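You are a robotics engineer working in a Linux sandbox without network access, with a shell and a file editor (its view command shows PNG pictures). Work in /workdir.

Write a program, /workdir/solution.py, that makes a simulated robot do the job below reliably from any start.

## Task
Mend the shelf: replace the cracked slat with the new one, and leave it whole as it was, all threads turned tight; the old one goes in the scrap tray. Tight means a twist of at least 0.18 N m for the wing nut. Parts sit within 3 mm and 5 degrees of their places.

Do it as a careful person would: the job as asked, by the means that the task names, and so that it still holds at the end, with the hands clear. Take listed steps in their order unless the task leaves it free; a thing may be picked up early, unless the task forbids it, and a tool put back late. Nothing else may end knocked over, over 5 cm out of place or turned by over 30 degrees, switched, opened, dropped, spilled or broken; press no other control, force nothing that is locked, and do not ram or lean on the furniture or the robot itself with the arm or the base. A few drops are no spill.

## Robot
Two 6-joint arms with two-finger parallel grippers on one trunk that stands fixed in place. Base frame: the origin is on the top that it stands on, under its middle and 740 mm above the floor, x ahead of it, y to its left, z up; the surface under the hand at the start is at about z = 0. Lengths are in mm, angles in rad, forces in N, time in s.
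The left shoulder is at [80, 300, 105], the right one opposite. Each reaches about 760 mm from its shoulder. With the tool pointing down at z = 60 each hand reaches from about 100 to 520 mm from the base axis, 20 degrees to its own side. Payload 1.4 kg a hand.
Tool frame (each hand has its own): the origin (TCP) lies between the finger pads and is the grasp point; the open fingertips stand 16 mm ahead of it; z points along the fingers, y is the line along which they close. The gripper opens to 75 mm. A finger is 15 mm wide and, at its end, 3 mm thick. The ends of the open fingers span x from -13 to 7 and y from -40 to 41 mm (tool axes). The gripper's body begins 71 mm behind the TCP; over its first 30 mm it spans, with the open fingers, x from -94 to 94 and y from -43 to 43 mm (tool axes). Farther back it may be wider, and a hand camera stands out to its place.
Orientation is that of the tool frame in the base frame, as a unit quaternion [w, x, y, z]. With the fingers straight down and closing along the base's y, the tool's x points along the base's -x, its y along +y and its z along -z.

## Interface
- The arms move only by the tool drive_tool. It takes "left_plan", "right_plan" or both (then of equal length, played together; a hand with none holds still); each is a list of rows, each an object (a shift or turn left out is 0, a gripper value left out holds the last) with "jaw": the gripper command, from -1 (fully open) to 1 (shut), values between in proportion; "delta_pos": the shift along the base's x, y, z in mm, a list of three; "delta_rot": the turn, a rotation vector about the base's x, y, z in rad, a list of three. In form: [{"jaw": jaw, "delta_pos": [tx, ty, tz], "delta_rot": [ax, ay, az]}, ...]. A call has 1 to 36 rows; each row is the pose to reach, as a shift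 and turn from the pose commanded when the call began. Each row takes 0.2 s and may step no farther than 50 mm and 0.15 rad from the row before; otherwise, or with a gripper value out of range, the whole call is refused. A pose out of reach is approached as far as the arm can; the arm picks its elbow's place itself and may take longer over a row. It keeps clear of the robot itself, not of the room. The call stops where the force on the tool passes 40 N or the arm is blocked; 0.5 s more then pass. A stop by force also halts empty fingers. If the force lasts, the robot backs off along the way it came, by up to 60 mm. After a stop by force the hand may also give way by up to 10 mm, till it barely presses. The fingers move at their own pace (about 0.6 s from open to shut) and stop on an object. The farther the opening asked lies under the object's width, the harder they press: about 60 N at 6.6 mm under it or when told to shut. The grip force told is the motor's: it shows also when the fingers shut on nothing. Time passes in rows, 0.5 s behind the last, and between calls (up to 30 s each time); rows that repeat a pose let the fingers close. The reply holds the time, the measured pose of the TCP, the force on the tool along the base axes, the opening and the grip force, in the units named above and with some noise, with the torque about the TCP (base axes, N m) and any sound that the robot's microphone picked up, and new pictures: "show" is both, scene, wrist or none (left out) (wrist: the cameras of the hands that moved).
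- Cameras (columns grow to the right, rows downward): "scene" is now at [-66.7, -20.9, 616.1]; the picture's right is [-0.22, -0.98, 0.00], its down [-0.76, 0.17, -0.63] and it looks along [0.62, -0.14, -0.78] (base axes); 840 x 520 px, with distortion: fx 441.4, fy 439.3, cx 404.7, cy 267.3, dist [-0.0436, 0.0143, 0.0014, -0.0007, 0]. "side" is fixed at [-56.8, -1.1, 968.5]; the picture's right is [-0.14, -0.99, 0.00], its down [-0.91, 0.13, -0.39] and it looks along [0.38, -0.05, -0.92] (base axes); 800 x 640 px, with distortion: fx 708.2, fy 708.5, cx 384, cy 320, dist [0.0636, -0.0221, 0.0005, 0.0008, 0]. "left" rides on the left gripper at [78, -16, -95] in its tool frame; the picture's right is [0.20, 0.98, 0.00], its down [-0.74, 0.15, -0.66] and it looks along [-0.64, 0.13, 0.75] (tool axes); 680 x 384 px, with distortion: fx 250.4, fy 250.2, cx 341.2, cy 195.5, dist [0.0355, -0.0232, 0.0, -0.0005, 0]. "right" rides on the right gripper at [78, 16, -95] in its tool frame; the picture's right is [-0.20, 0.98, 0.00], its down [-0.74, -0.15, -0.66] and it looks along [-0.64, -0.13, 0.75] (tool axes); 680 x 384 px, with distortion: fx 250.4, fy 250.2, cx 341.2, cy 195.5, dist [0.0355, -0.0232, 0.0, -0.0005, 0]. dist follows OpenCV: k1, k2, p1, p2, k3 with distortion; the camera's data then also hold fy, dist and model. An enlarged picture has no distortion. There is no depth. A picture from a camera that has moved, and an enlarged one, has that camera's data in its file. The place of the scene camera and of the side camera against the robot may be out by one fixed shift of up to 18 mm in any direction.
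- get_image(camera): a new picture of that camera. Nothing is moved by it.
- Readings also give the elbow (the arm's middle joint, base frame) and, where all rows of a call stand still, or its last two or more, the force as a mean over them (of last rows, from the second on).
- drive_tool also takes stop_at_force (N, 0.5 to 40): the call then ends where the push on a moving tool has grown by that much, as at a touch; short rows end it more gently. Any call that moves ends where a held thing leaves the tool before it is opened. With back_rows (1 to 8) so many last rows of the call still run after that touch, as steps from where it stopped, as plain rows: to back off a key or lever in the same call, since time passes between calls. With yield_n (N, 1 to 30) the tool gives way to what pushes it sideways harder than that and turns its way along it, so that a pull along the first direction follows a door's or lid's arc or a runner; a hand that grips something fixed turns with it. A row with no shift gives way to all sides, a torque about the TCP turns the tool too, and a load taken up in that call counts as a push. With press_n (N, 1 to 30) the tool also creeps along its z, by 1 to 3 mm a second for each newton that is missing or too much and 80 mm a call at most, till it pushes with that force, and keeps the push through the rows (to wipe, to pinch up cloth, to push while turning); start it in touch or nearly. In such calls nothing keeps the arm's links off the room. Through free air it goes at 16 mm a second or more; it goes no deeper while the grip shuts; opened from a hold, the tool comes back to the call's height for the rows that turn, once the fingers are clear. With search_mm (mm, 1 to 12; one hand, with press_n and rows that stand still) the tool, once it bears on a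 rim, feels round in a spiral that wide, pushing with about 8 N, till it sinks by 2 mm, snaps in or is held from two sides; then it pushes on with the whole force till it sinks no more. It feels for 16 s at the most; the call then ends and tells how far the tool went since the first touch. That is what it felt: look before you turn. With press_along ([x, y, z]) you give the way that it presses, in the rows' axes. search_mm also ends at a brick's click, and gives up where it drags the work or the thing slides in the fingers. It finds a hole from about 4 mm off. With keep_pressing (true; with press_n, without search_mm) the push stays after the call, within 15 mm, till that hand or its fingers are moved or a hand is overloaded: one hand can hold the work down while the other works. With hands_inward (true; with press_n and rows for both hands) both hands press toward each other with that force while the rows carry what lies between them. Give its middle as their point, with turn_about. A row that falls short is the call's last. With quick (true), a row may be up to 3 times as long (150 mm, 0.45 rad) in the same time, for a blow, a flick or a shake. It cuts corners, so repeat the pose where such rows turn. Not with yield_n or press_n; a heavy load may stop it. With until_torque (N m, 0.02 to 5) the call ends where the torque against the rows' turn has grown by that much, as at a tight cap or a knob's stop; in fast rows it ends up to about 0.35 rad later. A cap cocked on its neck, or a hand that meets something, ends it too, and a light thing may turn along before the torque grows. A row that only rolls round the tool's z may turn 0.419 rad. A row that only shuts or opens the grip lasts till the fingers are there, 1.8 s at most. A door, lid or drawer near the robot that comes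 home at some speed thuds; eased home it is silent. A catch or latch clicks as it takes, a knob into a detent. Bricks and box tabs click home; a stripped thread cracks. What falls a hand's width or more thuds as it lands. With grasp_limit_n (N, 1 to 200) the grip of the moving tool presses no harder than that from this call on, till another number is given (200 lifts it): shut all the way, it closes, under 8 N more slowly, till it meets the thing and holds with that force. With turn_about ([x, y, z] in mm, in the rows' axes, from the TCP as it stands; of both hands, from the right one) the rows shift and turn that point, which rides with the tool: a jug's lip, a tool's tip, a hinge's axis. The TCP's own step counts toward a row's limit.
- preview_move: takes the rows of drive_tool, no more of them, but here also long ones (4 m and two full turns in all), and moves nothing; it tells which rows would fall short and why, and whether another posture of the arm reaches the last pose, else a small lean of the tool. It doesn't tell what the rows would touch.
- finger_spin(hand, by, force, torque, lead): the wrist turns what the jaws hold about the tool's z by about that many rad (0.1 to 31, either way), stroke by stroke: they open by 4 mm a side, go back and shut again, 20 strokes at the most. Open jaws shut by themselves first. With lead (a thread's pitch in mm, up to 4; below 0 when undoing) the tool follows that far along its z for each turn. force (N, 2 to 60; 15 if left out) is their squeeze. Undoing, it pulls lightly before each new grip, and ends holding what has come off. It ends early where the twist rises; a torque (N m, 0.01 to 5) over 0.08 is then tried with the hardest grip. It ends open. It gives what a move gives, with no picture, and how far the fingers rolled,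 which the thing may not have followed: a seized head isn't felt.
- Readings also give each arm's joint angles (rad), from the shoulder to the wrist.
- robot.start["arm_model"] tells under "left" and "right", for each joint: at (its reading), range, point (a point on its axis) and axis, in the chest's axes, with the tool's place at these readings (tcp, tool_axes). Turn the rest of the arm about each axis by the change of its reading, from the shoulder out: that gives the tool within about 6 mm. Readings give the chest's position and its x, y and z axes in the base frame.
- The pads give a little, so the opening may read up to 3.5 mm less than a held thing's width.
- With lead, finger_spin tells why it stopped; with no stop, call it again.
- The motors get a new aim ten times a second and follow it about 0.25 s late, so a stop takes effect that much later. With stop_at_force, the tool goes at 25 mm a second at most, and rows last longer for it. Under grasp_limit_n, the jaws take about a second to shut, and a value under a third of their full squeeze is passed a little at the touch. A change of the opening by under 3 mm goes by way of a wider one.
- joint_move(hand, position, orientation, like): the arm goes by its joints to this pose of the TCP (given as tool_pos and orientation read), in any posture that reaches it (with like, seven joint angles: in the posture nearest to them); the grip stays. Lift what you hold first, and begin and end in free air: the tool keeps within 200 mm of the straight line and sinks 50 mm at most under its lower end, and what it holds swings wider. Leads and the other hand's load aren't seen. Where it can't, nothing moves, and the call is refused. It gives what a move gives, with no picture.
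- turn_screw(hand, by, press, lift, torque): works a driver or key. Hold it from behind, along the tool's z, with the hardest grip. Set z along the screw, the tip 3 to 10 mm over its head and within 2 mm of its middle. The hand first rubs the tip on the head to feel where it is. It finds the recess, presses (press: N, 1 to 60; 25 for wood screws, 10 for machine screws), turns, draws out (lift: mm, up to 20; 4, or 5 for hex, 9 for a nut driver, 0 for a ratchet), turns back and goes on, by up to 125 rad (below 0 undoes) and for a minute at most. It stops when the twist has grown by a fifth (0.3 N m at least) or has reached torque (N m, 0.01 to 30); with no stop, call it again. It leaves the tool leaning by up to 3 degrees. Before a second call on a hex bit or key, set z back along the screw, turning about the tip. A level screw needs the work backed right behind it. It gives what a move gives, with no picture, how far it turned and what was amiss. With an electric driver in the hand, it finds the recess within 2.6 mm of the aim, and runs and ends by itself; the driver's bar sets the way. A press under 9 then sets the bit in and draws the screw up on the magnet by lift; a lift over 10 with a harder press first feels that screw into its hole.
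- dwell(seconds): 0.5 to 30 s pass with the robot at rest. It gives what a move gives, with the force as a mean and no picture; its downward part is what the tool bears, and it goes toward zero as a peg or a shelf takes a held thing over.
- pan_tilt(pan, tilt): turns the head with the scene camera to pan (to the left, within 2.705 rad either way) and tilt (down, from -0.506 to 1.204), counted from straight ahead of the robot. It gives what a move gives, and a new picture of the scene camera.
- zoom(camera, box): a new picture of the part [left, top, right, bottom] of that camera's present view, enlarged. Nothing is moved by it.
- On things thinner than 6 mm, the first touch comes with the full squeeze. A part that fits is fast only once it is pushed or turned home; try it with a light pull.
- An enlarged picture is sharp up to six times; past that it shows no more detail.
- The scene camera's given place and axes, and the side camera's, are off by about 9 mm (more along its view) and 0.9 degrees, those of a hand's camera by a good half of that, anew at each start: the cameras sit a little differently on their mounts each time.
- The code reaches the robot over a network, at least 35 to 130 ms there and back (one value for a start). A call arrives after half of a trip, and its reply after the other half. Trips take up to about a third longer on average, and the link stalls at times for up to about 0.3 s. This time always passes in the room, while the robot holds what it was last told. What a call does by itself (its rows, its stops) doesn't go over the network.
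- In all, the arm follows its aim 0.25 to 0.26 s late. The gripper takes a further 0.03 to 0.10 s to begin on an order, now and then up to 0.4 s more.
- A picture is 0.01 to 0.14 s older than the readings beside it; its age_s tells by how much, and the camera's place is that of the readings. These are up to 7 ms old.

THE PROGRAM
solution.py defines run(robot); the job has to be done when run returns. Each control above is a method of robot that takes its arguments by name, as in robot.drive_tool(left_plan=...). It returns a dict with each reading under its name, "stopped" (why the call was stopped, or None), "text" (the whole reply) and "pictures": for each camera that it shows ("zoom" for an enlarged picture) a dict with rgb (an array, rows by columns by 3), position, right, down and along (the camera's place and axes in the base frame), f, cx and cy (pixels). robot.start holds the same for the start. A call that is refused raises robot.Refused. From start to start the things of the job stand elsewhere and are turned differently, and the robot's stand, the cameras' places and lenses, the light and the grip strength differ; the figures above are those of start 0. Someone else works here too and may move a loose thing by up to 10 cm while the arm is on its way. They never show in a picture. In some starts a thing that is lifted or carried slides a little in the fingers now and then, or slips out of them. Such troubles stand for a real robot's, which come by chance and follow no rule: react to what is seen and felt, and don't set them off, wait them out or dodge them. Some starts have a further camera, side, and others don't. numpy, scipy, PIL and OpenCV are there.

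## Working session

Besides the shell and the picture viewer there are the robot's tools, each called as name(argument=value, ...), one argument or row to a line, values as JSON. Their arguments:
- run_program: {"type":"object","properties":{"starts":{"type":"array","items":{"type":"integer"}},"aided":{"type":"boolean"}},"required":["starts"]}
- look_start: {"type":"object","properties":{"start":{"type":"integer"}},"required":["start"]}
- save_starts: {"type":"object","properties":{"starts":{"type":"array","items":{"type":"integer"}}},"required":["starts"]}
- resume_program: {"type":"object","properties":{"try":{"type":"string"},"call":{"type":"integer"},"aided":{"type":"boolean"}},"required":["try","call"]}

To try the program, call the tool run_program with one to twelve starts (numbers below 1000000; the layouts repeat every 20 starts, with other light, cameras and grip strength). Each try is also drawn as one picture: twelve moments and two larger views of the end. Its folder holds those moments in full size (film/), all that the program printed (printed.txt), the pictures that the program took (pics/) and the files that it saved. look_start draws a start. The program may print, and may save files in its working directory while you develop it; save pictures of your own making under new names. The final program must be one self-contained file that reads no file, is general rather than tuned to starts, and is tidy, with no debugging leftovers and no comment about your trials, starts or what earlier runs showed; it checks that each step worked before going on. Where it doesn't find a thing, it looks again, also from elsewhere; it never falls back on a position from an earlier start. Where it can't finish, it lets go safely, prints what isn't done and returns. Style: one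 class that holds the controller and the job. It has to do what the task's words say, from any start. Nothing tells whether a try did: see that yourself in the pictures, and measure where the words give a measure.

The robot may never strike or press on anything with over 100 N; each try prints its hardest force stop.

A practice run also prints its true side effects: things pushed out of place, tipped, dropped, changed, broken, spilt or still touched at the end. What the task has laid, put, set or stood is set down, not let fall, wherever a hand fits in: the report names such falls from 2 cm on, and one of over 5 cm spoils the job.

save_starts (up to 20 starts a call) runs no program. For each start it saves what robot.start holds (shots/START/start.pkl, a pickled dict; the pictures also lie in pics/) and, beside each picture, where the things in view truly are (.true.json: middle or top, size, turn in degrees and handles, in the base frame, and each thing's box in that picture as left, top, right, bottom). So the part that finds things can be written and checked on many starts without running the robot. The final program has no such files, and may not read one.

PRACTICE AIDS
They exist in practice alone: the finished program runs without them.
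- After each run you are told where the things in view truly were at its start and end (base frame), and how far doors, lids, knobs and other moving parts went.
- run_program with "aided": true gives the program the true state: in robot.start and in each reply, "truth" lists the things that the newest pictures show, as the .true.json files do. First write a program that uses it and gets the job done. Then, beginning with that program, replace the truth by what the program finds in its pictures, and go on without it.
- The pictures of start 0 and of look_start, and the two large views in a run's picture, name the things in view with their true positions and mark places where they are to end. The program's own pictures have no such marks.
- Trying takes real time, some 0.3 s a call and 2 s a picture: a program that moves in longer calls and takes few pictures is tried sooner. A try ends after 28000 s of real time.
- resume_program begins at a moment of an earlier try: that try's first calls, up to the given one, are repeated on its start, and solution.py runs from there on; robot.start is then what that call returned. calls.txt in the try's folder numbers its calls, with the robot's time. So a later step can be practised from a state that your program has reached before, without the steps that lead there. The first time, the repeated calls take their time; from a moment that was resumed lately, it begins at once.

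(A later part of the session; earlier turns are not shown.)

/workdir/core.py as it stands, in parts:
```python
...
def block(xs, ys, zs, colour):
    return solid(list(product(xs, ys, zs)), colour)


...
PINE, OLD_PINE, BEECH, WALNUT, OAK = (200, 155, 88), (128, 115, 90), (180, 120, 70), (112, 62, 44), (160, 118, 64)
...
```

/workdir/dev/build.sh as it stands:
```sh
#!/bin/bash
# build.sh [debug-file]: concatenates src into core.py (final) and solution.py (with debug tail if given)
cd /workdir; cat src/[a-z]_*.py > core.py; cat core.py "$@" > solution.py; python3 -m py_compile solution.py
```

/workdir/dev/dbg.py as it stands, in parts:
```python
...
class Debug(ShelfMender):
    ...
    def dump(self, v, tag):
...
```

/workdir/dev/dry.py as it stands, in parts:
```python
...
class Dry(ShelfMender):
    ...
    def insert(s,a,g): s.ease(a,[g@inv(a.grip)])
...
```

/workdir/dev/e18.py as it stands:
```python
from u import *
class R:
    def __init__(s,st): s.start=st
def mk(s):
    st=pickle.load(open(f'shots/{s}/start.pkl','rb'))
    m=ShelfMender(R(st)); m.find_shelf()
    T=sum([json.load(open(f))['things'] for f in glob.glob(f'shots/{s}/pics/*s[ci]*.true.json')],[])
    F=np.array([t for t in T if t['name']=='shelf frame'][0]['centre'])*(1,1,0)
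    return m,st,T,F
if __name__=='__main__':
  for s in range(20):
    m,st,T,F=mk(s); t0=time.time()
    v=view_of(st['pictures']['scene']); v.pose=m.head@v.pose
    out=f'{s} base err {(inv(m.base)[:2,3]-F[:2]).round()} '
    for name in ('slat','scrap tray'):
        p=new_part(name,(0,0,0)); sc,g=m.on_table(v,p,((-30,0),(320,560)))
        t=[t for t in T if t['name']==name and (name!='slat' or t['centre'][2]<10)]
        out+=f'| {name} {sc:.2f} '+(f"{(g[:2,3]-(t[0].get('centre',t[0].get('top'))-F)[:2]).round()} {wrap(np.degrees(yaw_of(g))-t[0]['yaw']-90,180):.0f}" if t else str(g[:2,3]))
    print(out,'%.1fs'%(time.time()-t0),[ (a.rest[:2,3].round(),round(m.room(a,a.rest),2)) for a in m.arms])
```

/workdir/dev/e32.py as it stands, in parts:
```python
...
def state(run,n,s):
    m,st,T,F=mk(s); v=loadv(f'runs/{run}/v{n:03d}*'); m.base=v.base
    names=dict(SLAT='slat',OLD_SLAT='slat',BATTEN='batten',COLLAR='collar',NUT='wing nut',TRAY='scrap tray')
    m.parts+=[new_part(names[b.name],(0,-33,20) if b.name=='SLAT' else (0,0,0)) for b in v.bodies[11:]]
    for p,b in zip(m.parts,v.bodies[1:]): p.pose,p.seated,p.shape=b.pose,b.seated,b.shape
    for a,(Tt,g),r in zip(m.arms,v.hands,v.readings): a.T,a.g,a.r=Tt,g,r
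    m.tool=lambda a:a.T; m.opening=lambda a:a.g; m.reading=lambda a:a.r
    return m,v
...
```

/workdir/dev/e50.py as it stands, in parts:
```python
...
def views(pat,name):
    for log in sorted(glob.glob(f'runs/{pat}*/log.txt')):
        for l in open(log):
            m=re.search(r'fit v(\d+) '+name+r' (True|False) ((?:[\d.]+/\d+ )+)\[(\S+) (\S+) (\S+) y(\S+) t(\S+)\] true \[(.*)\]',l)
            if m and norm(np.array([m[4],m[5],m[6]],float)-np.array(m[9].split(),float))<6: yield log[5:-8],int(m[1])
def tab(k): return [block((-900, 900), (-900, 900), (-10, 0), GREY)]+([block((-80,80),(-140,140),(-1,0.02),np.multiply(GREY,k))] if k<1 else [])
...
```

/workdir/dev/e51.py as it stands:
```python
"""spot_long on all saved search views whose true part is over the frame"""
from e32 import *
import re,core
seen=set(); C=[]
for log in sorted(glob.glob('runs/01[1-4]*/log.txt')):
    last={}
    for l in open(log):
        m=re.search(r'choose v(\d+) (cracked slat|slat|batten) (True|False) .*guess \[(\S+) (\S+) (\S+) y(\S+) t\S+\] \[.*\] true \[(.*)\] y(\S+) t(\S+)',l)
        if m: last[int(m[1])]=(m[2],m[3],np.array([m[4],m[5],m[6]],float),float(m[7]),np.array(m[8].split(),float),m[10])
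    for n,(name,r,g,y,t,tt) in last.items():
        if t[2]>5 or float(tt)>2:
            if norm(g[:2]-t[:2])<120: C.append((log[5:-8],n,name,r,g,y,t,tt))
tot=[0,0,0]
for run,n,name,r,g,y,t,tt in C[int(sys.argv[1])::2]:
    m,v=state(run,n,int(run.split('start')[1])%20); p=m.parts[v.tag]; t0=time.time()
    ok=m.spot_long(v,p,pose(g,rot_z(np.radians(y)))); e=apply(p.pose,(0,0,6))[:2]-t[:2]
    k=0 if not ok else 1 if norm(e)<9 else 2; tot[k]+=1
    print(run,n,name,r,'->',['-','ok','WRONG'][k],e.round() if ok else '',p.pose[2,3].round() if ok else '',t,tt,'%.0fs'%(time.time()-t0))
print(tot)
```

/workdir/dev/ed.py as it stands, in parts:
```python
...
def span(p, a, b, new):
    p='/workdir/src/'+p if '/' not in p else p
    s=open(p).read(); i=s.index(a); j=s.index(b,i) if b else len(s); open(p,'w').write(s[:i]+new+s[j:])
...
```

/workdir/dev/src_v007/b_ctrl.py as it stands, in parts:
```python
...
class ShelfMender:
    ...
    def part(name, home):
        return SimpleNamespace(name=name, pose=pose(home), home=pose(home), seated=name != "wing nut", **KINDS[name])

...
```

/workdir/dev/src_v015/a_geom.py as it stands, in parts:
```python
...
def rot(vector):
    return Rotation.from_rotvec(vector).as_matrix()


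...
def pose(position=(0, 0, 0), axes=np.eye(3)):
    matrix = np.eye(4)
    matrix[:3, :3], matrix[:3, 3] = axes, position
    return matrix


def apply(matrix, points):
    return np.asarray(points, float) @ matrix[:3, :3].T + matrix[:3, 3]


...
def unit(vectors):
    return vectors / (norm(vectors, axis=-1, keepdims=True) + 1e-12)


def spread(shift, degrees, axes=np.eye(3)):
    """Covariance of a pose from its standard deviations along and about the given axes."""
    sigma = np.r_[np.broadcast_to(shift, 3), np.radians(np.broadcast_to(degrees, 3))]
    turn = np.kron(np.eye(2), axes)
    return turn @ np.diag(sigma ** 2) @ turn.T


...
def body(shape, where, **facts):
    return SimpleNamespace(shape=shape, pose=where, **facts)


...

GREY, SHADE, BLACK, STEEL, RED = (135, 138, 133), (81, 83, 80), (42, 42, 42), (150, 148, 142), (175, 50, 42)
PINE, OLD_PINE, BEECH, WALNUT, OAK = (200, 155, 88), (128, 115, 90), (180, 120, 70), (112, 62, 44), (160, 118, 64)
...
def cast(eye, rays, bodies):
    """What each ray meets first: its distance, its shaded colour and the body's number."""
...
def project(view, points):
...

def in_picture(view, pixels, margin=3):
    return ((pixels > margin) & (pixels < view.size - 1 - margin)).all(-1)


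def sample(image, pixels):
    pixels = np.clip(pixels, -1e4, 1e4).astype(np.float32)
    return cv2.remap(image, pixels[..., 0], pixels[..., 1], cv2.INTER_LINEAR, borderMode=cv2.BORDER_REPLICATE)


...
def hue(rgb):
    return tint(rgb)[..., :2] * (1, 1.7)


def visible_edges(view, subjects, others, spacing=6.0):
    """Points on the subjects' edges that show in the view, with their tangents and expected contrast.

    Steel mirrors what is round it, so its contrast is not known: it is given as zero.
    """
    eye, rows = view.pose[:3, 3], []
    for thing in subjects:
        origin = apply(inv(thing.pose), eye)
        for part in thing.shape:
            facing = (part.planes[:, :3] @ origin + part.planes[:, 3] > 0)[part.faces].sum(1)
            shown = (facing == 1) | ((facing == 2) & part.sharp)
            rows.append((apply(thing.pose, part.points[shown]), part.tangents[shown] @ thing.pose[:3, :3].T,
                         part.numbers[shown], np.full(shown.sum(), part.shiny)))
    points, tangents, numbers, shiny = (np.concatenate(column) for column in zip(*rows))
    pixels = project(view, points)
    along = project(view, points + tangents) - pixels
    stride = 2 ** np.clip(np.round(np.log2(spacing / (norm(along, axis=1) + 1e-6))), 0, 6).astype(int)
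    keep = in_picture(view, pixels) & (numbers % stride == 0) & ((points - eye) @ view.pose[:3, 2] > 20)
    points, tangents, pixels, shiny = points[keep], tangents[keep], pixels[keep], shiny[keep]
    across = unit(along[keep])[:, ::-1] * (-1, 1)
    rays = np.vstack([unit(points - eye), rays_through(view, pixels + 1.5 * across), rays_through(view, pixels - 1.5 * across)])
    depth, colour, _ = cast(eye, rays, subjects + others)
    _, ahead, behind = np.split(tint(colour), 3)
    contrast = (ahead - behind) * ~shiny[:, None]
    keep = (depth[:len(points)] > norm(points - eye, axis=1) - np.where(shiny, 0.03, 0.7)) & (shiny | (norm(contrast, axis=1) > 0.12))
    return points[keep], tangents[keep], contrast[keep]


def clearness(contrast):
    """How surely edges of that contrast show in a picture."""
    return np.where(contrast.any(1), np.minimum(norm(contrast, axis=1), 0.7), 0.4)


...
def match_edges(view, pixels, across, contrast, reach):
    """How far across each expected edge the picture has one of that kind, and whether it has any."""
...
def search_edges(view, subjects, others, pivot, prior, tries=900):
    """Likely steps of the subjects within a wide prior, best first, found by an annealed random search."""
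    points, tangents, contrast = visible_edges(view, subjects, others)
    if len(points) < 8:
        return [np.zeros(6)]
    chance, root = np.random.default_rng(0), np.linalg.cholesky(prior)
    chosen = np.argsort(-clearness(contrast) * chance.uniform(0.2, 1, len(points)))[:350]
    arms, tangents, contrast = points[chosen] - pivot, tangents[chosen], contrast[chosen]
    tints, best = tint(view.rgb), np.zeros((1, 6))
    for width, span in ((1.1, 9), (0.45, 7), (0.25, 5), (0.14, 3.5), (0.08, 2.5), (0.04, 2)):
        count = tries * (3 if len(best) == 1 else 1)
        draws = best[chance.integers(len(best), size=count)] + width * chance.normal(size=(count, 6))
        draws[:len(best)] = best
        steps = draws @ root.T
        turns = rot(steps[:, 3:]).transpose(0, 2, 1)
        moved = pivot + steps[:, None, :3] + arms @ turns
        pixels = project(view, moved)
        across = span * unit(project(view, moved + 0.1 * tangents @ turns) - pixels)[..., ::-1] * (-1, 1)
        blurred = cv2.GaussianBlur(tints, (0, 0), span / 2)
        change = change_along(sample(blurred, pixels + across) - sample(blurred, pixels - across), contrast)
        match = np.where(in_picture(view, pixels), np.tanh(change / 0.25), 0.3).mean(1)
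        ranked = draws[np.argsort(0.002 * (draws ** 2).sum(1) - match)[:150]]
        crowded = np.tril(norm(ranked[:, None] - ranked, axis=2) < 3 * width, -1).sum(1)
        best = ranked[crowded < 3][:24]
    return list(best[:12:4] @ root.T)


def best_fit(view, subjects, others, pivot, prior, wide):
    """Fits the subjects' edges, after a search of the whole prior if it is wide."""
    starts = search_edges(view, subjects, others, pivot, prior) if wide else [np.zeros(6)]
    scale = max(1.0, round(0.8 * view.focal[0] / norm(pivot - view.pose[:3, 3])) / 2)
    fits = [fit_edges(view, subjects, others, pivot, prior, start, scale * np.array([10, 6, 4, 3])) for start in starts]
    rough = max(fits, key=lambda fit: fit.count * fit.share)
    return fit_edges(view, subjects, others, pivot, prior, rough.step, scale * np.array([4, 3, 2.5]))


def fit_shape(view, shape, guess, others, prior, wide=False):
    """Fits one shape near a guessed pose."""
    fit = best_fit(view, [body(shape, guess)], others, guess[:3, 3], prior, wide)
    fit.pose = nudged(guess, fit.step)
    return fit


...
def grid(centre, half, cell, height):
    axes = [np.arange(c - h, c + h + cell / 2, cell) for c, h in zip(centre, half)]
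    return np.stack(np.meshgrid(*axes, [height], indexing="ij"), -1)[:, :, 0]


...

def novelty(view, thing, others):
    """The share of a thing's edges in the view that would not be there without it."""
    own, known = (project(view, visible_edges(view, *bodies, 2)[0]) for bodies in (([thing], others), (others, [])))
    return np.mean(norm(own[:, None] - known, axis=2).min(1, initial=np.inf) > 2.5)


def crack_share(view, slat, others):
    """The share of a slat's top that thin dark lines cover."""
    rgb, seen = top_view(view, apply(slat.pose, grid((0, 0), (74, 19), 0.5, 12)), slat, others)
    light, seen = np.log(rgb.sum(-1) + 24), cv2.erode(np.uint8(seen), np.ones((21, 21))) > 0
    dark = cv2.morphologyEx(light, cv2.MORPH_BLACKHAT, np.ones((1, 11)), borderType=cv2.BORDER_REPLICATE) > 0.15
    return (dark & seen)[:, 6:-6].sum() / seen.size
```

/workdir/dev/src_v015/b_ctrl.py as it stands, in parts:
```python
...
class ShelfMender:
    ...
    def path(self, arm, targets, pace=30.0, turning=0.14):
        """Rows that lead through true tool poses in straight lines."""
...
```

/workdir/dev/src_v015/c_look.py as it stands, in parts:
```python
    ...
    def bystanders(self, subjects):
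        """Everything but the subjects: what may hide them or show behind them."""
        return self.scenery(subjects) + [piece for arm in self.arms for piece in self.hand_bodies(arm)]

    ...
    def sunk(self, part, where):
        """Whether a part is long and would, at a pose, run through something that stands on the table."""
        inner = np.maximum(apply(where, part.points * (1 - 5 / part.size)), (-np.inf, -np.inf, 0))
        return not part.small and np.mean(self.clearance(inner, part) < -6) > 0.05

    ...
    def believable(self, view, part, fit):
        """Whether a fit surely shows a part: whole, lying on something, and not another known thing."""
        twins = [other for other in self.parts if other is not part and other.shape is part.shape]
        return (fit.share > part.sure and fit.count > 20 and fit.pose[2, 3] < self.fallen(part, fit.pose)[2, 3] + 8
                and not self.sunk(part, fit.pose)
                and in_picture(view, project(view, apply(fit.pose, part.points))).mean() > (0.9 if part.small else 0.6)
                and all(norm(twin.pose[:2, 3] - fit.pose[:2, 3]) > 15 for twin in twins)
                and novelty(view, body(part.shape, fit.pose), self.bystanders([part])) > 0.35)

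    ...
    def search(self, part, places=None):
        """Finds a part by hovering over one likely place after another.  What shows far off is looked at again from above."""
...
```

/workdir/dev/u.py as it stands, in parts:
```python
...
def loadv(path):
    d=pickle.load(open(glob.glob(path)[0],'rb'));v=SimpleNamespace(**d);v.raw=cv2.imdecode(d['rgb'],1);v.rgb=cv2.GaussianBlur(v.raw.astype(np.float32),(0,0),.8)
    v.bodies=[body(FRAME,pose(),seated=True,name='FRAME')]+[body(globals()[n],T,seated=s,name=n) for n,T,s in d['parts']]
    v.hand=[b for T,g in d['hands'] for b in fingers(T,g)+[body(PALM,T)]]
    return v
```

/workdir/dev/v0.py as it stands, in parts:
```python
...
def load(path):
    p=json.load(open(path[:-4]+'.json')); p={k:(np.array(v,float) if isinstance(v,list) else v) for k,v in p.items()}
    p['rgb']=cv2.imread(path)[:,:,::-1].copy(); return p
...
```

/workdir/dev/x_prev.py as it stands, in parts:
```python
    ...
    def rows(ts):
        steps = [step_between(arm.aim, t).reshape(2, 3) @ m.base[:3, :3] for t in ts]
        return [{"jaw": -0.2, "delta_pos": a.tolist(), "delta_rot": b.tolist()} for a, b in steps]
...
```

```bash
cd /workdir && cat > dev/e54.py <<'EOF'
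"""novelty vs colour evidence for long parts at home, present or absent"""
from e32 import *
import re,e32
_mk={}
def mk2(s):
    import copy
    if s not in _mk: _mk[s]=mk(s)
    m=_mk[s][0]; m.parts=m.parts[:10]; return _mk[s]
e32.mk=mk2
def evidence(view,part,where,others):
    pts=apply(where,grid((0,0),part.size[:2]-4,4,part.size[2]).reshape(-1,3)); eye=view.pose[:3,3]; px=project(view,pts)
    _,own,owner=cast(eye,unit(pts-eye),[body(part.shape,where)]+others); _,back,_=cast(eye,unit(pts-eye),others)
    ok=in_picture(view,px)&(owner==0)
    seen=hue(sample(view.rgb,px[None])[0])[ok]; own=hue(own)[ok]; back=hue(back)[ok]
    if ok.sum()<10: return 0,0,0
    return np.median(norm(seen-np.median(seen,0),axis=1)),np.mean(norm(seen-own-np.median(seen-own,0),axis=1)),np.mean(norm(seen-back-np.median(seen-back,0),axis=1))
def novel(view,thing,others):
    P,t,c=visible_edges(view,[thing],others,2); own=project(view,P); known=project(view,visible_edges(view,others,[],2)[0])
    new=norm(own[:,None]-known,axis=2).min(1,initial=np.inf)>2.5
    off,ok=match_edges(view,own,unit(project(view,P+.1*t)-own)[:,::-1]*(-1,1),c,2.5); w=clearness(c)**2*new
    return new.mean(),(ok&(abs(off)<1.25))@w/(w.sum()+1e-9),new.sum()
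rng=np.random.default_rng(int(sys.argv[1])); rows=[]
logs=sorted(glob.glob('runs/01[2-5]*/log.txt'))[int(sys.argv[1])::2]
for log in logs:
    run=log[5:-8]; s=int(run.split('start')[1])%20; txt=open(log).read()
    ns=[int(x) for x in re.findall(r'look v(\d+) . x1.0 True',txt)]
    hov=[int(x) for x in re.findall(r'look v(\d+) . x1.0 True[^\n]*\n[^\n]*(?:on_table|choose)',txt)]
    for n in list(rng.permutation(hov)[:8])+list(rng.permutation(ns)[:8]):
        m,v=state(run,n,s)
        for k in (1,4,5):
            p=m.parts[k]; there=norm(p.pose[:3,3]-p.home[:3,3])<2
            if k==1 and not there:
                if len(m.parts)<12: continue
                p=m.parts[11]; there=norm(p.pose[:3,3]-p.home[:3,3])<2
            if not there and norm(p.pose[:2,3]-p.home[:2,3])<60: continue
            if in_picture(v,project(v,apply(p.home,p.points))).mean()<0.6: continue
            oth=m.bystanders([p])
            f=fit_shape(v,p.shape,p.home,oth,spread(.5,.1)) if there else fit_shape(v,p.shape,p.home,oth,spread((12,12,3),(4,4,7)),True)
            if f.count<=20 or (not there and (f.share<0.45 or m.sunk(p,f.pose))): continue
            rows.append((run,n,k,there,f.share,f.count,*novel(v,body(p.shape,f.pose),oth),*evidence(v,p,f.pose,oth)))
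pickle.dump(rows,open(f'/tmp/nov{sys.argv[1]}.pkl','wb'))
EOF
time (python3 dev/e54.py 0 & python3 dev/e54.py 1; wait); python3 - <<'EOF'
import pickle,numpy as np
np.set_printoptions(suppress=True,precision=2,linewidth=170)
R=pickle.load(open('/tmp/nov0.pkl','rb'))+pickle.load(open('/tmp/nov1.pkl','rb'))
for k in (1,4,5):
  for th in (True,False):
    A=np.array([r[4:] for r in R if r[2]==k and r[3]==th])
    print(k,th,len(A)); 
    if len(A): print(np.percentile(A,[0,5,25,50,95,100],axis=0))
for r in R:
    if not r[3] and r[4]>.55: print(r[:3],np.array(r[4:]))
EOF
```

```text
1 True 198
[[  0.1   21.     0.     0.     0.     0.01   0.01   0.07]
 [  0.14  22.     0.4    0.13  41.     0.01   0.02   0.12]
 [  0.37  30.25   0.75   0.34 124.25   0.02   0.02   0.23]
 [  0.54  41.     0.88   0.47 189.     0.02   0.04   0.3 ]
 [  0.95  75.15   0.95   1.   391.6    0.08   0.09   0.48]
 [  1.    90.     0.98   1.   421.     0.12   0.15   0.6 ]]
1 False 0
4 True 137
[[  0.21  22.     0.08   0.13  11.     0.02   0.03   0.2 ]
 [  0.43  25.     0.28   0.22  28.6    0.03   0.04   0.26]
 [  0.61  51.     0.44   0.62 104.     0.03   0.04   0.33]
 [  0.72  72.     0.61   0.75 168.     0.04   0.05   0.37]
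 [  0.94 138.4    0.84   0.94 405.8    0.07   0.1    0.58]
 [  0.97 169.     0.87   1.   529.     0.11   0.12   0.88]]
4 False 7
[[  0.46  48.     0.46   0.   180.     0.1    0.2    0.16]
 [  0.46  52.5    0.47   0.   181.8    0.11   0.2    0.16]
 [  0.46  63.     0.5    0.02 188.5    0.13   0.21   0.17]
 [  0.47  64.     0.52   0.03 195.     0.2    0.22   0.17]
 [  0.54  88.3    0.53   0.22 244.3    0.3    0.25   0.24]
 [  0.56  91.     0.54   0.29 247.     0.34   0.26   0.27]]
5 True 219
[[  0.33  21.     0.2    0.22  17.     0.02   0.04   0.04]
 [  0.53  26.9    0.3    0.55  38.7    0.03   0.04   0.05]
 [  0.68  46.     0.47   0.76  86.5    0.04   0.05   0.08]
 [  0.84  80.     0.57   0.9  180.     0.04   0.06   0.35]
 [  0.97 198.5    0.77   0.99 380.3    0.07   0.1    0.56]
 [  0.99 286.     0.82   1.   727.     0.14   0.22   0.63]]
5 False 32
[[  0.49  21.     0.07   0.    10.     0.12   0.16   0.2 ]
 [  0.5   22.     0.09   0.    11.55   0.13   0.18   0.2 ]
 [  0.54  36.     0.26   0.    48.     0.16   0.21   0.21]
 [  0.61  53.5    0.38   0.   144.     0.19   0.23   0.23]
 [  0.71  65.9    0.44   0.01 176.45   0.27   0.27   0.3 ]
 [  0.74  69.     0.48   0.1  241.     0.3    0.29   0.33]]
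('012_start20', np.int64(102), 5) [ 0.74 33.    0.34  0.   84.    0.17  0.23  0.27]
('012_start22', np.int64(110), 5) [ 0.66 31.    0.07  0.   10.    0.17  0.2   0.28]
('012_start28', np.int64(113), 5) [  0.61  65.     0.38   0.   143.     0.23   0.25   0.22]
('012_start31', np.int64(150), 4) [  0.56  91.     0.49   0.03 238.     0.21   0.23   0.19]
('012_start36', np.int64(145), 5) [  0.66  62.     0.38   0.   156.     0.19   0.23   0.21]
('012_start36', np.int64(157), 5) [  0.59  56.     0.37   0.   153.     0.18   0.23   0.2 ]
('012_start36', np.int64(142), 5) [  0.55  55.     0.38   0.   154.     0.22   0.25   0.21]
('012_start36', np.int64(143), 5) [  0.59  59.     0.38   0.   158.     0.2    0.23   0.21]
('012_start36', np.int64(153), 5) [  0.61  60.     0.37   0.   157.     0.2    0.23   0.21]
('012_start36', np.int64(149), 5) [  0.63  58.     0.38   0.   156.     0.18   0.23   0.2 ]
('012_start36', np.int64(147), 5) [  0.62  58.     0.37   0.01 145.     0.2    0.24   0.2 ]
('012_start36', np.int64(148), 5) [  0.66  51.     0.38   0.01 128.     0.2    0.21   0.2 ]
('012_start36', np.int64(152), 5) [  0.64  47.     0.38   0.   126.     0.21   0.22   0.2 ]
('012_start36', np.int64(145), 5) [  0.66  62.     0.38   0.   156.     0.19   0.23   0.21]
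('014_start48', np.int64(142), 5) [ 0.62 22.    0.13  0.   23.    0.17  0.2   0.33]
('014_start58', np.int64(142), 5) [  0.67  69.     0.39   0.   171.     0.14   0.18   0.23]
('014_start62', np.int64(108), 5) [ 0.69 37.    0.07  0.   11.    0.2   0.22  0.27]
('015_start66', np.int64(119), 5) [ 0.57 31.    0.25  0.   45.    0.12  0.18  0.24]
('015_start66', np.int64(118), 5) [ 0.63 39.    0.26  0.   49.    0.12  0.17  0.24]
('012_start23', np.int64(117), 5) [  0.57  67.     0.48   0.01 241.     0.24   0.25   0.23]
('013_start42', np.int64(112), 5) [ 0.56 26.    0.1   0.   14.    0.3   0.29  0.27]
('013_start58', np.int64(173), 5) [  0.71  43.     0.34   0.   107.     0.14   0.21   0.25]
('013_start58', np.int64(184), 5) [  0.72  39.     0.34   0.   109.     0.14   0.21   0.25]
('014_start49', np.int64(144), 5) [  0.65  62.     0.39   0.   175.     0.24   0.25   0.22]
real	2m28.346s
user	4m34.840s
sys	0m6.995s
```

```bash
cd /workdir && cat > dev/e55.py <<'EOF'
from e50 import *
import core
R=pickle.load(open('/tmp/nov0.pkl','rb'))+pickle.load(open('/tmp/nov1.pkl','rb'))
out=[];ims=[]
for r in R:
    if r[2]!=1 or not r[3]: continue
    v=loadv(f'runs/{r[0]}/v{r[1]:03d}*'); p=v.bodies[2]
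    if norm(p.pose[:2,3]-(0,-33))>2: continue
    row=[p.name=='OLD_SLAT',v.bodies[5].pose[2,3]>20]
    for k,c in [(1,OLD_PINE),(0.8,OLD_PINE),(0.6,OLD_PINE),(.8,(145,135,110)),(1,(145,135,110))]:
        oth=[b for b in v.bodies if b is not p]+[body(tab(k),pose())]+v.hand
        f=fit_shape(v,[block((-103.5, 103.5), (-22, 22), (0, 12), c)],pose((0,-33,20)),oth,spread(.5,.1)); row+=[f.share,f.count]
    out.append(row)
out=np.array(out)
for b in (0,1): print('battens on',b,(out[:,1]==b).sum()); print(np.percentile(out[out[:,1]==b],[0,5,25,50,75],axis=0))
EOF
python3 dev/e55.py
```

```text
battens on 0 29
[[ 1.    0.    0.32 21.    0.37 21.    0.37 21.    0.46 21.    0.41 21.  ]
 [ 1.    0.    0.39 36.8   0.44 39.8   0.45 41.8   0.51 38.8   0.47 38.8 ]
 [ 1.    0.    0.59 48.    0.62 50.    0.64 48.    0.67 49.    0.66 48.  ]
 [ 1.    0.    0.67 55.    0.7  56.    0.72 54.    0.76 55.    0.71 56.  ]
 [ 1.    0.    0.72 61.    0.75 62.    0.77 66.    0.8  63.    0.78 63.  ]]
battens on 1 109
[[ 0.    1.    0.16 18.    0.19 21.    0.21 21.    0.29 21.    0.26 20.  ]
 [ 0.    1.    0.22 21.    0.25 21.    0.27 22.    0.31 22.    0.28 21.  ]
 [ 1.    1.    0.34 27.    0.38 27.    0.39 28.    0.45 28.    0.42 28.  ]
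 [ 1.    1.    0.42 38.    0.45 38.    0.49 38.    0.53 39.    0.49 38.  ]
 [ 1.    1.    0.55 45.    0.61 45.    0.65 45.    0.67 45.    0.63 46.  ]]
```

```bash
cd /workdir && cat > dev/e56.py <<'EOF'
from e50 import *
R=pickle.load(open('/tmp/nov0.pkl','rb'))+pickle.load(open('/tmp/nov1.pkl','rb'))
S1=[(r[0],r[1]) for r in R if r[2]==1 and r[3]]
S2=[x for p in ('012','013','014','015') for x in views(p,'cracked slat')]
opts=[(k,c) for c in [OLD_PINE,(138,126,100),(145,135,110),(150,138,106),(140,130,110)] for k in (0.6,0.75,0.9)][int(sys.argv[1])::2]
res={o:[[],[],[]] for o in opts}
for j,S in enumerate((S1,S2)):
  for run,n in S:
    v=loadv(f'runs/{run}/v{n:03d}*'); p=v.bodies[2]
    if j==0 and (norm(p.pose[:2,3]-(0,-33))>2 or v.bodies[5].pose[2,3]>20): continue
    for k,c in opts:
        oth=[b for b in v.bodies if b is not p]+[body(tab(k),pose())]+v.hand
        f=fit_shape(v,[block((-103.5, 103.5), (-22, 22), (0, 12), c)],p.pose,oth,spread((1,1,.3),(.2,.2,1))); res[k,c][j+(j and p.pose[2,3]>45)].append((f.share,f.count))
for o in opts: print(o,*[np.percentile(np.array(x)[:,0],[0,3,10,50]) for x in res[o]],min(c for x in res[o][:2] for s,c in x))
EOF
(python3 dev/e56.py 0 & python3 dev/e56.py 1; wait) | sort -k2
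```

```text
(0.9, (128, 115, 90)) [0.35 0.4  0.49 0.69] [0.38 0.48 0.58 0.77] [0.23 0.38 0.55 0.85] 14
(0.75, (128, 115, 90)) [0.37 0.43 0.51 0.71] [0.41 0.48 0.59 0.79] [0.2  0.38 0.56 0.85] 16
(0.6, (128, 115, 90)) [0.37 0.44 0.51 0.71] [0.43 0.52 0.58 0.76] [0.18 0.37 0.54 0.85] 21
(0.9, (138, 126, 100)) [0.4  0.45 0.53 0.71] [0.42 0.5  0.6  0.8 ] [0.25 0.37 0.54 0.85] 15
(0.6, (138, 126, 100)) [0.4  0.47 0.53 0.71] [0.43 0.5  0.58 0.76] [0.23 0.36 0.54 0.84] 21
(0.75, (138, 126, 100)) [0.42 0.48 0.52 0.72] [0.45 0.52 0.59 0.79] [0.23 0.38 0.55 0.84] 21
(0.9, (140, 130, 110)) [0.5  0.52 0.58 0.75] [0.45 0.54 0.64 0.83] [0.13 0.37 0.57 0.87] 14
(0.75, (140, 130, 110)) [0.5  0.53 0.63 0.76] [0.45 0.51 0.62 0.82] [0.14 0.36 0.55 0.87] 21
(0.6, (140, 130, 110)) [0.51 0.52 0.6  0.74] [0.43 0.52 0.58 0.76] [0.16 0.36 0.57 0.87] 21
(0.6, (145, 135, 110)) [0.46 0.49 0.58 0.72] [0.42 0.5  0.57 0.75] [0.2  0.37 0.55 0.86] 21
(0.9, (145, 135, 110)) [0.47 0.49 0.57 0.73] [0.42 0.53 0.62 0.82] [0.17 0.36 0.54 0.86] 15
(0.75, (145, 135, 110)) [0.48 0.53 0.56 0.74] [0.45 0.53 0.62 0.8 ] [0.15 0.36 0.53 0.86] 21
(0.6, (150, 138, 106)) [0.35 0.44 0.5  0.71] [0.41 0.49 0.56 0.73] [0.22 0.34 0.51 0.84] 21
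(0.9, (150, 138, 106)) [0.38 0.43 0.51 0.69] [0.38 0.48 0.6  0.8 ] [0.18 0.34 0.53 0.84] 16
(0.75, (150, 138, 106)) [0.38 0.45 0.52 0.71] [0.4  0.5  0.59 0.78] [0.22 0.33 0.51 0.84] 21
```

```bash
cd /workdir && cat > dev/e57.py <<'EOF'
"""all believable sub-tests for true small parts seen in zoom views"""
from e32 import *
import re,e32
_mk={}
def mk2(s):
    if s not in _mk: _mk[s]=mk(s)
    m=_mk[s][0]; m.parts=m.parts[:10]; return _mk[s]
e32.mk=mk2
rows=[]
for log in sorted(glob.glob('runs/01[1-5]*/log.txt')):
    run=log[5:-8]; s=int(run.split('start')[1])%20
    for l in open(log):
        g=re.search(r'choose v(\d+) (collar|wing nut) (True|False) ([\d.]+)/.*\] \[(\S+) (\S+) (\S+) y\S+ t(\S+)\] true \[(.*)\] y\S+ t(\S+)',l)
        if not g: continue
        if g[3]=='False':
            if float(g[4])>.72 and '011_start9' not in run: print('rejected',run,l.strip()[:170])
            continue
        m,v=state(run,int(g[1]),s); p=m.parts[v.tag]
        rows.append((round(novelty(v,body(p.shape,p.pose),m.bystanders([p])),2),run,g[1],g[2],g[4],g[5],g[6],g[7],g[9]))
for r in sorted(rows)[:14]: print(*r)
print(len(rows))
EOF
python3 dev/e57.py
```

```text
rejected 011_start11 345 852s    choose v101 wing nut False 0.75/72 0.74/73 0.73/69 guess [-114.9 249.7 0.0 y0.0 t0.0] [-115.8 249.5 67.8 y46.4 t0.6] true [-115.  249.    0.] y47 t0
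rejected 011_start4 125 365s    choose v38 wing nut False 0.73/78 0.73/80 0.72/80 guess [-262.2 -45.6 0.0 y0.0 t0.0] [-266.4 -48.0 67.2 y-90.5 t0.4] true [-264.  -49.    0.] y270 t0
rejected 011_start4 472 1173s     choose v234 collar False 1.00/24 0.76/19 0.51/5 guess [47.8 56.3 32.0 y0.0 t0.0] [84.7 -1.1 56.3 y30.0 t87.9] true [93. -1. 46.] y-1 t0
0.39 011_start9 96 wing nut 0.79 21.2 -59.2 43.9 95. -1. 61.
0.63 011_start3 136 collar 0.66 -3.6 121.6 44.0 65. -1. 17.
0.71 011_start9 122 wing nut 0.81 -101.4 -246.6 16.7  -99. -248.   12.
0.81 011_start9 111 wing nut 0.76 -100.9 -255.0 6.3  -99. -248.   12.
0.86 011_start3 156 collar 0.75 66.9 -0.3 36.5 65. -1. 17.
0.87 011_start4 222 collar 0.59 84.7 -1.1 56.3 93. -1. 46.
0.91 012_start29 256 wing nut 0.96 94.5 0.9 54.3 94.  1. 54.
0.93 011_start4 238 collar 0.66 94.9 -1.2 56.4 93. -1. 46.
0.95 011_start14 113 collar 0.92 -95.1 -0.1 46.6 -94.  -1.  46.
0.95 014_start41 90 collar 0.95 -93.7 -0.1 46.3 -93.  -1.  46.
0.95 015_start83 85 collar 0.78 -93.0 -0.2 45.9 -94.  -1.  46.
0.96 011_start4 247 collar 0.84 95.3 -1.3 47.3 93. -1. 46.
0.96 013_start54 91 wing nut 0.90 97.3 -1.1 63.1 98. -1. 60.
0.97 012_start26 83 wing nut 0.94 -9.0 -272.5 12.6   -9. -272.   12.
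85
```

```bash
cd /workdir && python3 - <<'EOF'
import sys; sys.path.insert(0,'dev'); from ed import *
sub(A,"(81, 83, 80)","(95, 97, 93)")
sub(A,"(128, 115, 90)","(138, 126, 100)")
span(A,"def novelty(","def crack_share",'''def stands_out(view, thing, others, least):
    """Whether at least that share of a thing's edges would not be there without it, and the picture bears these out."""
    points, tangents, contrast = visible_edges(view, [thing], others, 2)
    pixels, known = project(view, points), project(view, visible_edges(view, others, [], 2)[0])
    novel = norm(pixels[:, None] - known, axis=2).min(1, initial=np.inf) > 2.5
    reach, weight = 2.5 * blur_scale(view, thing.pose[:3, 3]), novel * clearness(contrast) ** 2
    offset, found = match_edges(view, pixels, normals(view, points, tangents), contrast, reach)
    return novel.mean() > least and (found & (np.abs(offset) < reach / 2)) @ weight > 0.25 * weight.sum()


''')
sub(A,'''def in_picture(''','''def normals(view, points, tangents):
    """The directions in the picture across edges that run through the points along the tangents."""
    return unit(project(view, points + 0.1 * tangents) - project(view, points))[..., ::-1] * (-1, 1)


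def blur_scale(view, point):
    """By what factor a near or enlarged view widens the small misses of a model at a point."""
    return max(1.0, round(0.8 * view.focal[0] / norm(point - view.pose[:3, 3])) / 2)


def in_picture(''')
sub(A,"""        pixels = project(view, points)
        across = unit(project(view, points + 0.1 * tangents @ rot(step[3:]).T) - pixels)[:, ::-1] * (-1, 1)
""","""        pixels, across = project(view, points), normals(view, points, tangents @ rot(step[3:]).T)
""")
sub(A,"""        pixels = project(view, moved)
        across = span * unit(project(view, moved + 0.1 * tangents @ turns) - pixels)[..., ::-1] * (-1, 1)
""","""        pixels, across = project(view, moved), span * normals(view, moved, tangents @ turns)
""")
sub(A,"    scale = max(1.0, round(0.8 * view.focal[0] / norm(pivot - view.pose[:3, 3])) / 2)\n    fits","    scale = blur_scale(view, pivot)\n    fits")
sub(C,"and novelty(view, body(part.shape, fit.pose), self.bystanders([part])) > 0.35)","and stands_out(view, body(part.shape, fit.pose), self.bystanders([part]), 0.5 if part.small else 0.12))")
EOF
dev/build.sh dev/dbg.py; sed -i 's/01\[1-4\]/01[1-5]/' dev/e51.py; (python3 dev/e51.py 0 > /tmp/b0 & python3 dev/e51.py 1 > /tmp/b1; wait); cat /tmp/b0 /tmp/b1 | sort | grep -v "012_start36.*ok"
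```

```text
011_start0 136 cracked slat False -> -   [ 74. 377.   4.] 11 1s
011_start0 137 cracked slat True -> WRONG [-19.  -0.] 3.0 [ 74. 377.   4.] 11 2s
011_start1 145 cracked slat False -> -   [  1. -34.  20.] 0 3s
011_start1 146 cracked slat True -> ok [1. 2.] 24.0 [  1. -34.  20.] 0 3s
011_start1 150 cracked slat False -> ok [ 2. -1.] 25.0 [  1. -34.  20.] 0 3s
011_start1 151 cracked slat True -> ok [1. 2.] 25.0 [  1. -34.  20.] 0 4s
011_start1 155 cracked slat False -> ok [ 1. -2.] 25.0 [  1. -33.  20.] 0 3s
011_start1 156 cracked slat True -> ok [-1.  0.] 20.0 [  1. -33.  20.] 0 0s
011_start11 146 batten True -> ok [-0.  0.] 32.0 [-94.   0.  32.] 0 0s
011_start6 147 slat True -> ok [6. 5.] -0.0 [ -30. -246.   -1.] 22 1s
011_start6 157 slat False -> -   [ -7. -32.  20.] 4 2s
011_start6 158 slat True -> ok [ 7. -1.] 20.0 [ -7. -32.  20.] 4 0s
014_start41 127 cracked slat True -> ok [-1. -0.] 20.0 [  1. -33.  20.] 0 0s
014_start41 136 cracked slat False -> ok [-1.  0.] 31.0 [ -8. -28.  31.] 0 3s
014_start41 137 cracked slat True -> ok [-1.  0.] 31.0 [ -8. -28.  31.] 0 3s
014_start41 138 cracked slat False -> ok [0. 1.] 31.0 [ -8. -28.  31.] 0 3s
014_start41 139 cracked slat False -> ok [-1.  1.] 32.0 [ -8. -28.  31.] 0 2s
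014_start41 140 cracked slat False -> ok [0. 0.] 30.0 [ -8. -28.  31.] 0 2s
014_start41 147 cracked slat False -> ok [-1. -1.] 30.0 [ -8. -28.  31.] 0 3s
014_start41 148 cracked slat False -> ok [3. 0.] 31.0 [ -8. -28.  31.] 0 3s
014_start41 149 cracked slat False -> ok [ 8. -0.] 32.0 [ -8. -28.  31.] 0 3s
014_start41 161 cracked slat True -> ok [-1.  0.] 30.0 [ -8. -28.  31.] 0 3s
014_start41 164 cracked slat False -> ok [-1. -0.] 31.0 [ -8. -28.  31.] 0 3s
014_start41 165 cracked slat True -> ok [-0.  0.] 31.0 [ -8. -28.  31.] 0 3s
014_start41 169 cracked slat False -> WRONG [81. -1.] 25.0 [ -8. -28.  31.] 0 3s
014_start41 170 cracked slat False -> ok [-1. -0.] 31.0 [ -8. -28.  31.] 0 3s
014_start41 171 cracked slat True -> ok [-0.  0.] 31.0 [ -8. -28.  31.] 0 3s
015_start66 118 batten True -> ok [-1. -0.] 0.0 [-183.    4.    0.] 180 1s
015_start66 119 batten True -> ok [-1.  0.] 0.0 [-183.    4.    0.] 180 1s
015_start73 106 batten False -> ok [-0. -0.] 32.0 [-94.   0.  32.] 0 0s
015_start73 107 batten False -> ok [-1.  1.] 33.0 [-94.   0.  32.] 0 2s
015_start73 108 batten False -> ok [-0. -0.] 32.0 [-94.   0.  32.] 0 0s
015_start73 115 batten False -> -   [-94.   0.  32.] 0 1s
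015_start73 116 batten False -> -   [-94.   0.  32.] 0 1s
015_start73 117 batten False -> -   [-94.   0.  32.] 0 1s
[2, 18, 2]
[4, 18, 0]
```

```bash
cd /workdir && cat dev/x_drop.py; grep -h -B1 "slipped out" runs/01[2-5]*/log.txt | grep -v "^--" | paste - - | sed 's/.*stopped in row \([0-9]*\).*SETBACK in/row \1/' | cut -c1-70 | sort -k5,6 -k3,3 -k2n | uniq -c; n=$(grep "slat slipped" runs/015_start99/log.txt | head -1 | cut -d' ' -f1); dev/L 015_start99 $((n-3)) $((n+14)) | cut -c1-200 | head -20; grep -B6 -A3 "sticks" runs/015_start83/log.txt | cut -c1-200;  grep -B3 -A3 "force" runs/015_start81/log.txt | cut -c1-250
```

```text
class Enough(Exception): pass


class Dropper(Debug):
    armed = False

    def send(self, arm, aims, gap=None, **o):
        if self.readings['time'] > self.limit: raise Enough
        if self.armed and arm.held is not None:
            self.armed = False
            k = self.rng.integers(1, len(aims) + 1) if self.where == 'hoist' else self.rng.integers(1, 5)
            super().send(arm, aims[:k])
            part, arm.held = arm.held, None
            self.say('!! DROP', self.where, part.name, self.about(part))
            super().send(arm, [arm.aim] * 2, gap=self.opening(arm) + 6)
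            arm.held = part
            return super().send(arm, aims[k:] + [aims[-1]] * 3, gap=0)
        return super().send(arm, aims, gap, **o)

    def maybe(self, where, arm):
        p = self.force if self.force is not None else (0.1 if arm.held.small else 0.06)
        if self.rng.random() < p and self.drops < 9:
            self.armed, self.where, self.force, self.drops = True, where, 0.0, self.drops + 1

    def hoist(self, arm):
        self.maybe('hoist', arm); super().hoist(arm)

    def carry(self, arm, goal):
        self.maybe('carry', arm); super().carry(arm, goal)

    def set_aside(self, part):
        self.force = None
        super().set_aside(part)
        if part.small and not hasattr(part, 'tested'):
            part.tested, self.force = True, 0.75
            self.move(part, berth(self.table, levelled(part.pose)))
            super().set_aside(part)
        self.force = None

    def fasten_nuts(self): raise Enough


def run(robot):
    m = Dropper(robot)
    m.rng, m.drops, m.force, m.limit = np.random.default_rng(int(abs(sum(robot.start['left_tool_pos'])) * 100)), 0, None, 2300
    try: m.mend()
    except Enough: print('enough')
      1 row 10 carry the batten slipped out of the fingers (gap 0.1)
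      2 row 7 hoist the batten slipped out of the fingers (gap 0.0)
      1 row 1 carry the cracked slat slipped out of the fingers
      1 row 12 ease the cracked slat slipped out of the fingers (gap 0.0)
      1 row 34 carry the wing nut slipped out of the fingers
      1 row 8 twist the wing nut slipped out of the fingers
403 1030s     fit v122 cracked slat True 0.83/56 [0.0 -33.1 19.9 y0.0 t0.1] true [  1. -33.  20.] y0 t0
404 1033s    < reach None [ 0.4 -0.3  0.3 -0.  -0.1  0.1]
405 1035s    < grasp None [0.0 -33.1 19.9 y0.0 t0.1] true [  1. -34.  20.] y0 t0 gap 42.9 F [ 2.2 -4.7  1.5] Tz 0.04
406 1035s     !! drive_tool stopped in row 12 (left hand): the held thing left the tool; the commanded pose is now the measured one []
406 1037s     !! SETBACK in ease the cracked slat slipped out of the fingers (gap 0.0)
406 1037s   > empty_hand
408 1042s   > search cracked slat
411 1057s   > search scrap tray
414 1071s     on_table 0.95 [6.0 388.0 0.0 y0.0 t0.0]
414 1071s   > pick cracked slat
416 1080s     fit v125 cracked slat True 0.75/44 0.78/43 [-0.2 -33.1 19.9 y-0.0 t0.0] true [  0. -33.  20.] y0 t0
418 1086s    < reach None [ 0.9 -1.4  0.2 -0.3 -0.3 -0.2]
419 1090s    < ease None [ 0.3 -0.6  2.2 -0.4 -0.1  0.2] gap 59.1 F [ 1.6 -4.2  1.3] Tz 0.00
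420 1090s     fit v126 cracked slat True 0.82/65 0.82/65 0.76/23 [-0.0 -32.9 19.9 y0.1 t0.1] true [  0. -33.  20.] y0 t0

291 793s     fit v83 collar True 0.89/91 [-93.9 -1.4 46.0 y0.0 t0.2] true [-93.  -1.  46.] y0 t0
294 802s    < reach None [-0.4  1.  -1.9  0.3  0.1 -0. ]
295 803s    < grasp None [-93.9 -1.4 46.0 y0.0 t0.2] true [-93.  -1.  46.] y0 t2 gap 23.1 F [ 1.  -0.3  0.5] Tz -0.04
296 807s     < ease None [ 1.   0.2 -9.2  0.7  0.2 -0.5][-92.8 -1.0 50.7 y-0.5 t0.9] true [-92.  -1.  51.] y0 t2 gap 22.9 F [ 2.6 -3.5 -3.2] Tz -0.01
297 810s     < ease None [-0.   0.2  1.   0.2  0.1 -0.2][-93.7 -1.2 47.0 y-0.2 t0.4] true [-93.  -1.  47.] y0 t2 gap 22.9 F [ 1.4 -1.7  0.1] Tz -0.09
297 810s    < lifts False [-93.7 -1.2 47.0 y-0.2 t0.4] true [-93.  -1.  47.] y0 t2 gap 22.9 F [ 1.4 -1.7  0.1] Tz -0.09
297 810s   !! SETBACK in pick the collar sticks (gap 22.9)
297 810s   > empty_hand
299 815s   > search collar
302 828s     look v84 r x1.0 True 0.80/665 [ 1.2  1.8  0.8  0.2 -0.1 -0.2]
549 1357s     fit v175 wing nut True 0.93/115 [93.3 0.3 62.0 y2.1 t0.5] true [94.  0. 61.] y3 t0
550 1366s    < jiggle None [93.5 -0.4 61.9 y2.9 t0.0] true [94.  0. 61.] y3 t0 gap 14.5 F [-1.3 -2.2 -0.1] Tz 0.01
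552 1376s    < ease None [ 0.3  0.2  4.9 -0.2  0.2  0.2][93.7 -0.3 61.2 y-146.9 t0.3] true [94.  0. 61.] y214 t0 gap 14.5 F [-3.1 -1.6 -1.2] Tz -0.01
553 1376s     !! drive_tool stopped in row 8 (right hand): the force on the tool passed its limit at 40 N (the readings are from after the stop); the commanded pose is now the measured one ['stops so far: 1, the hardest at 40 N']
553 1379s     < ease stopped in row 8 (right hand): the force on the tool passed its limit at 40 N (the readings are from after the stop); the commanded pose is now the measured one [ 0.3  1.9 -8.6 -0.6  0.6  5.1][93.9 1.6 61.7 y-141.8 t1.1] true [95
554 1379s     !! drive_tool None ['stops so far: 1, the hardest at 40 N']
554 1381s     < ease None [ 0.7  0.5  0.3  0.3 -0.3 -0.8][94.5 0.4 61.6 y-147.7 t0.2] true [95.  1. 61.] y213 t0 gap 14.8 F [5.4 4.1 2.5] Tz 0.01
554 1381s    < lifts False [94.5 0.4 61.6 y-147.7 t0.2] true [95.  1. 61.] y213 t0 gap 14.8 F [5.4 4.1 2.5] Tz 0.01
```

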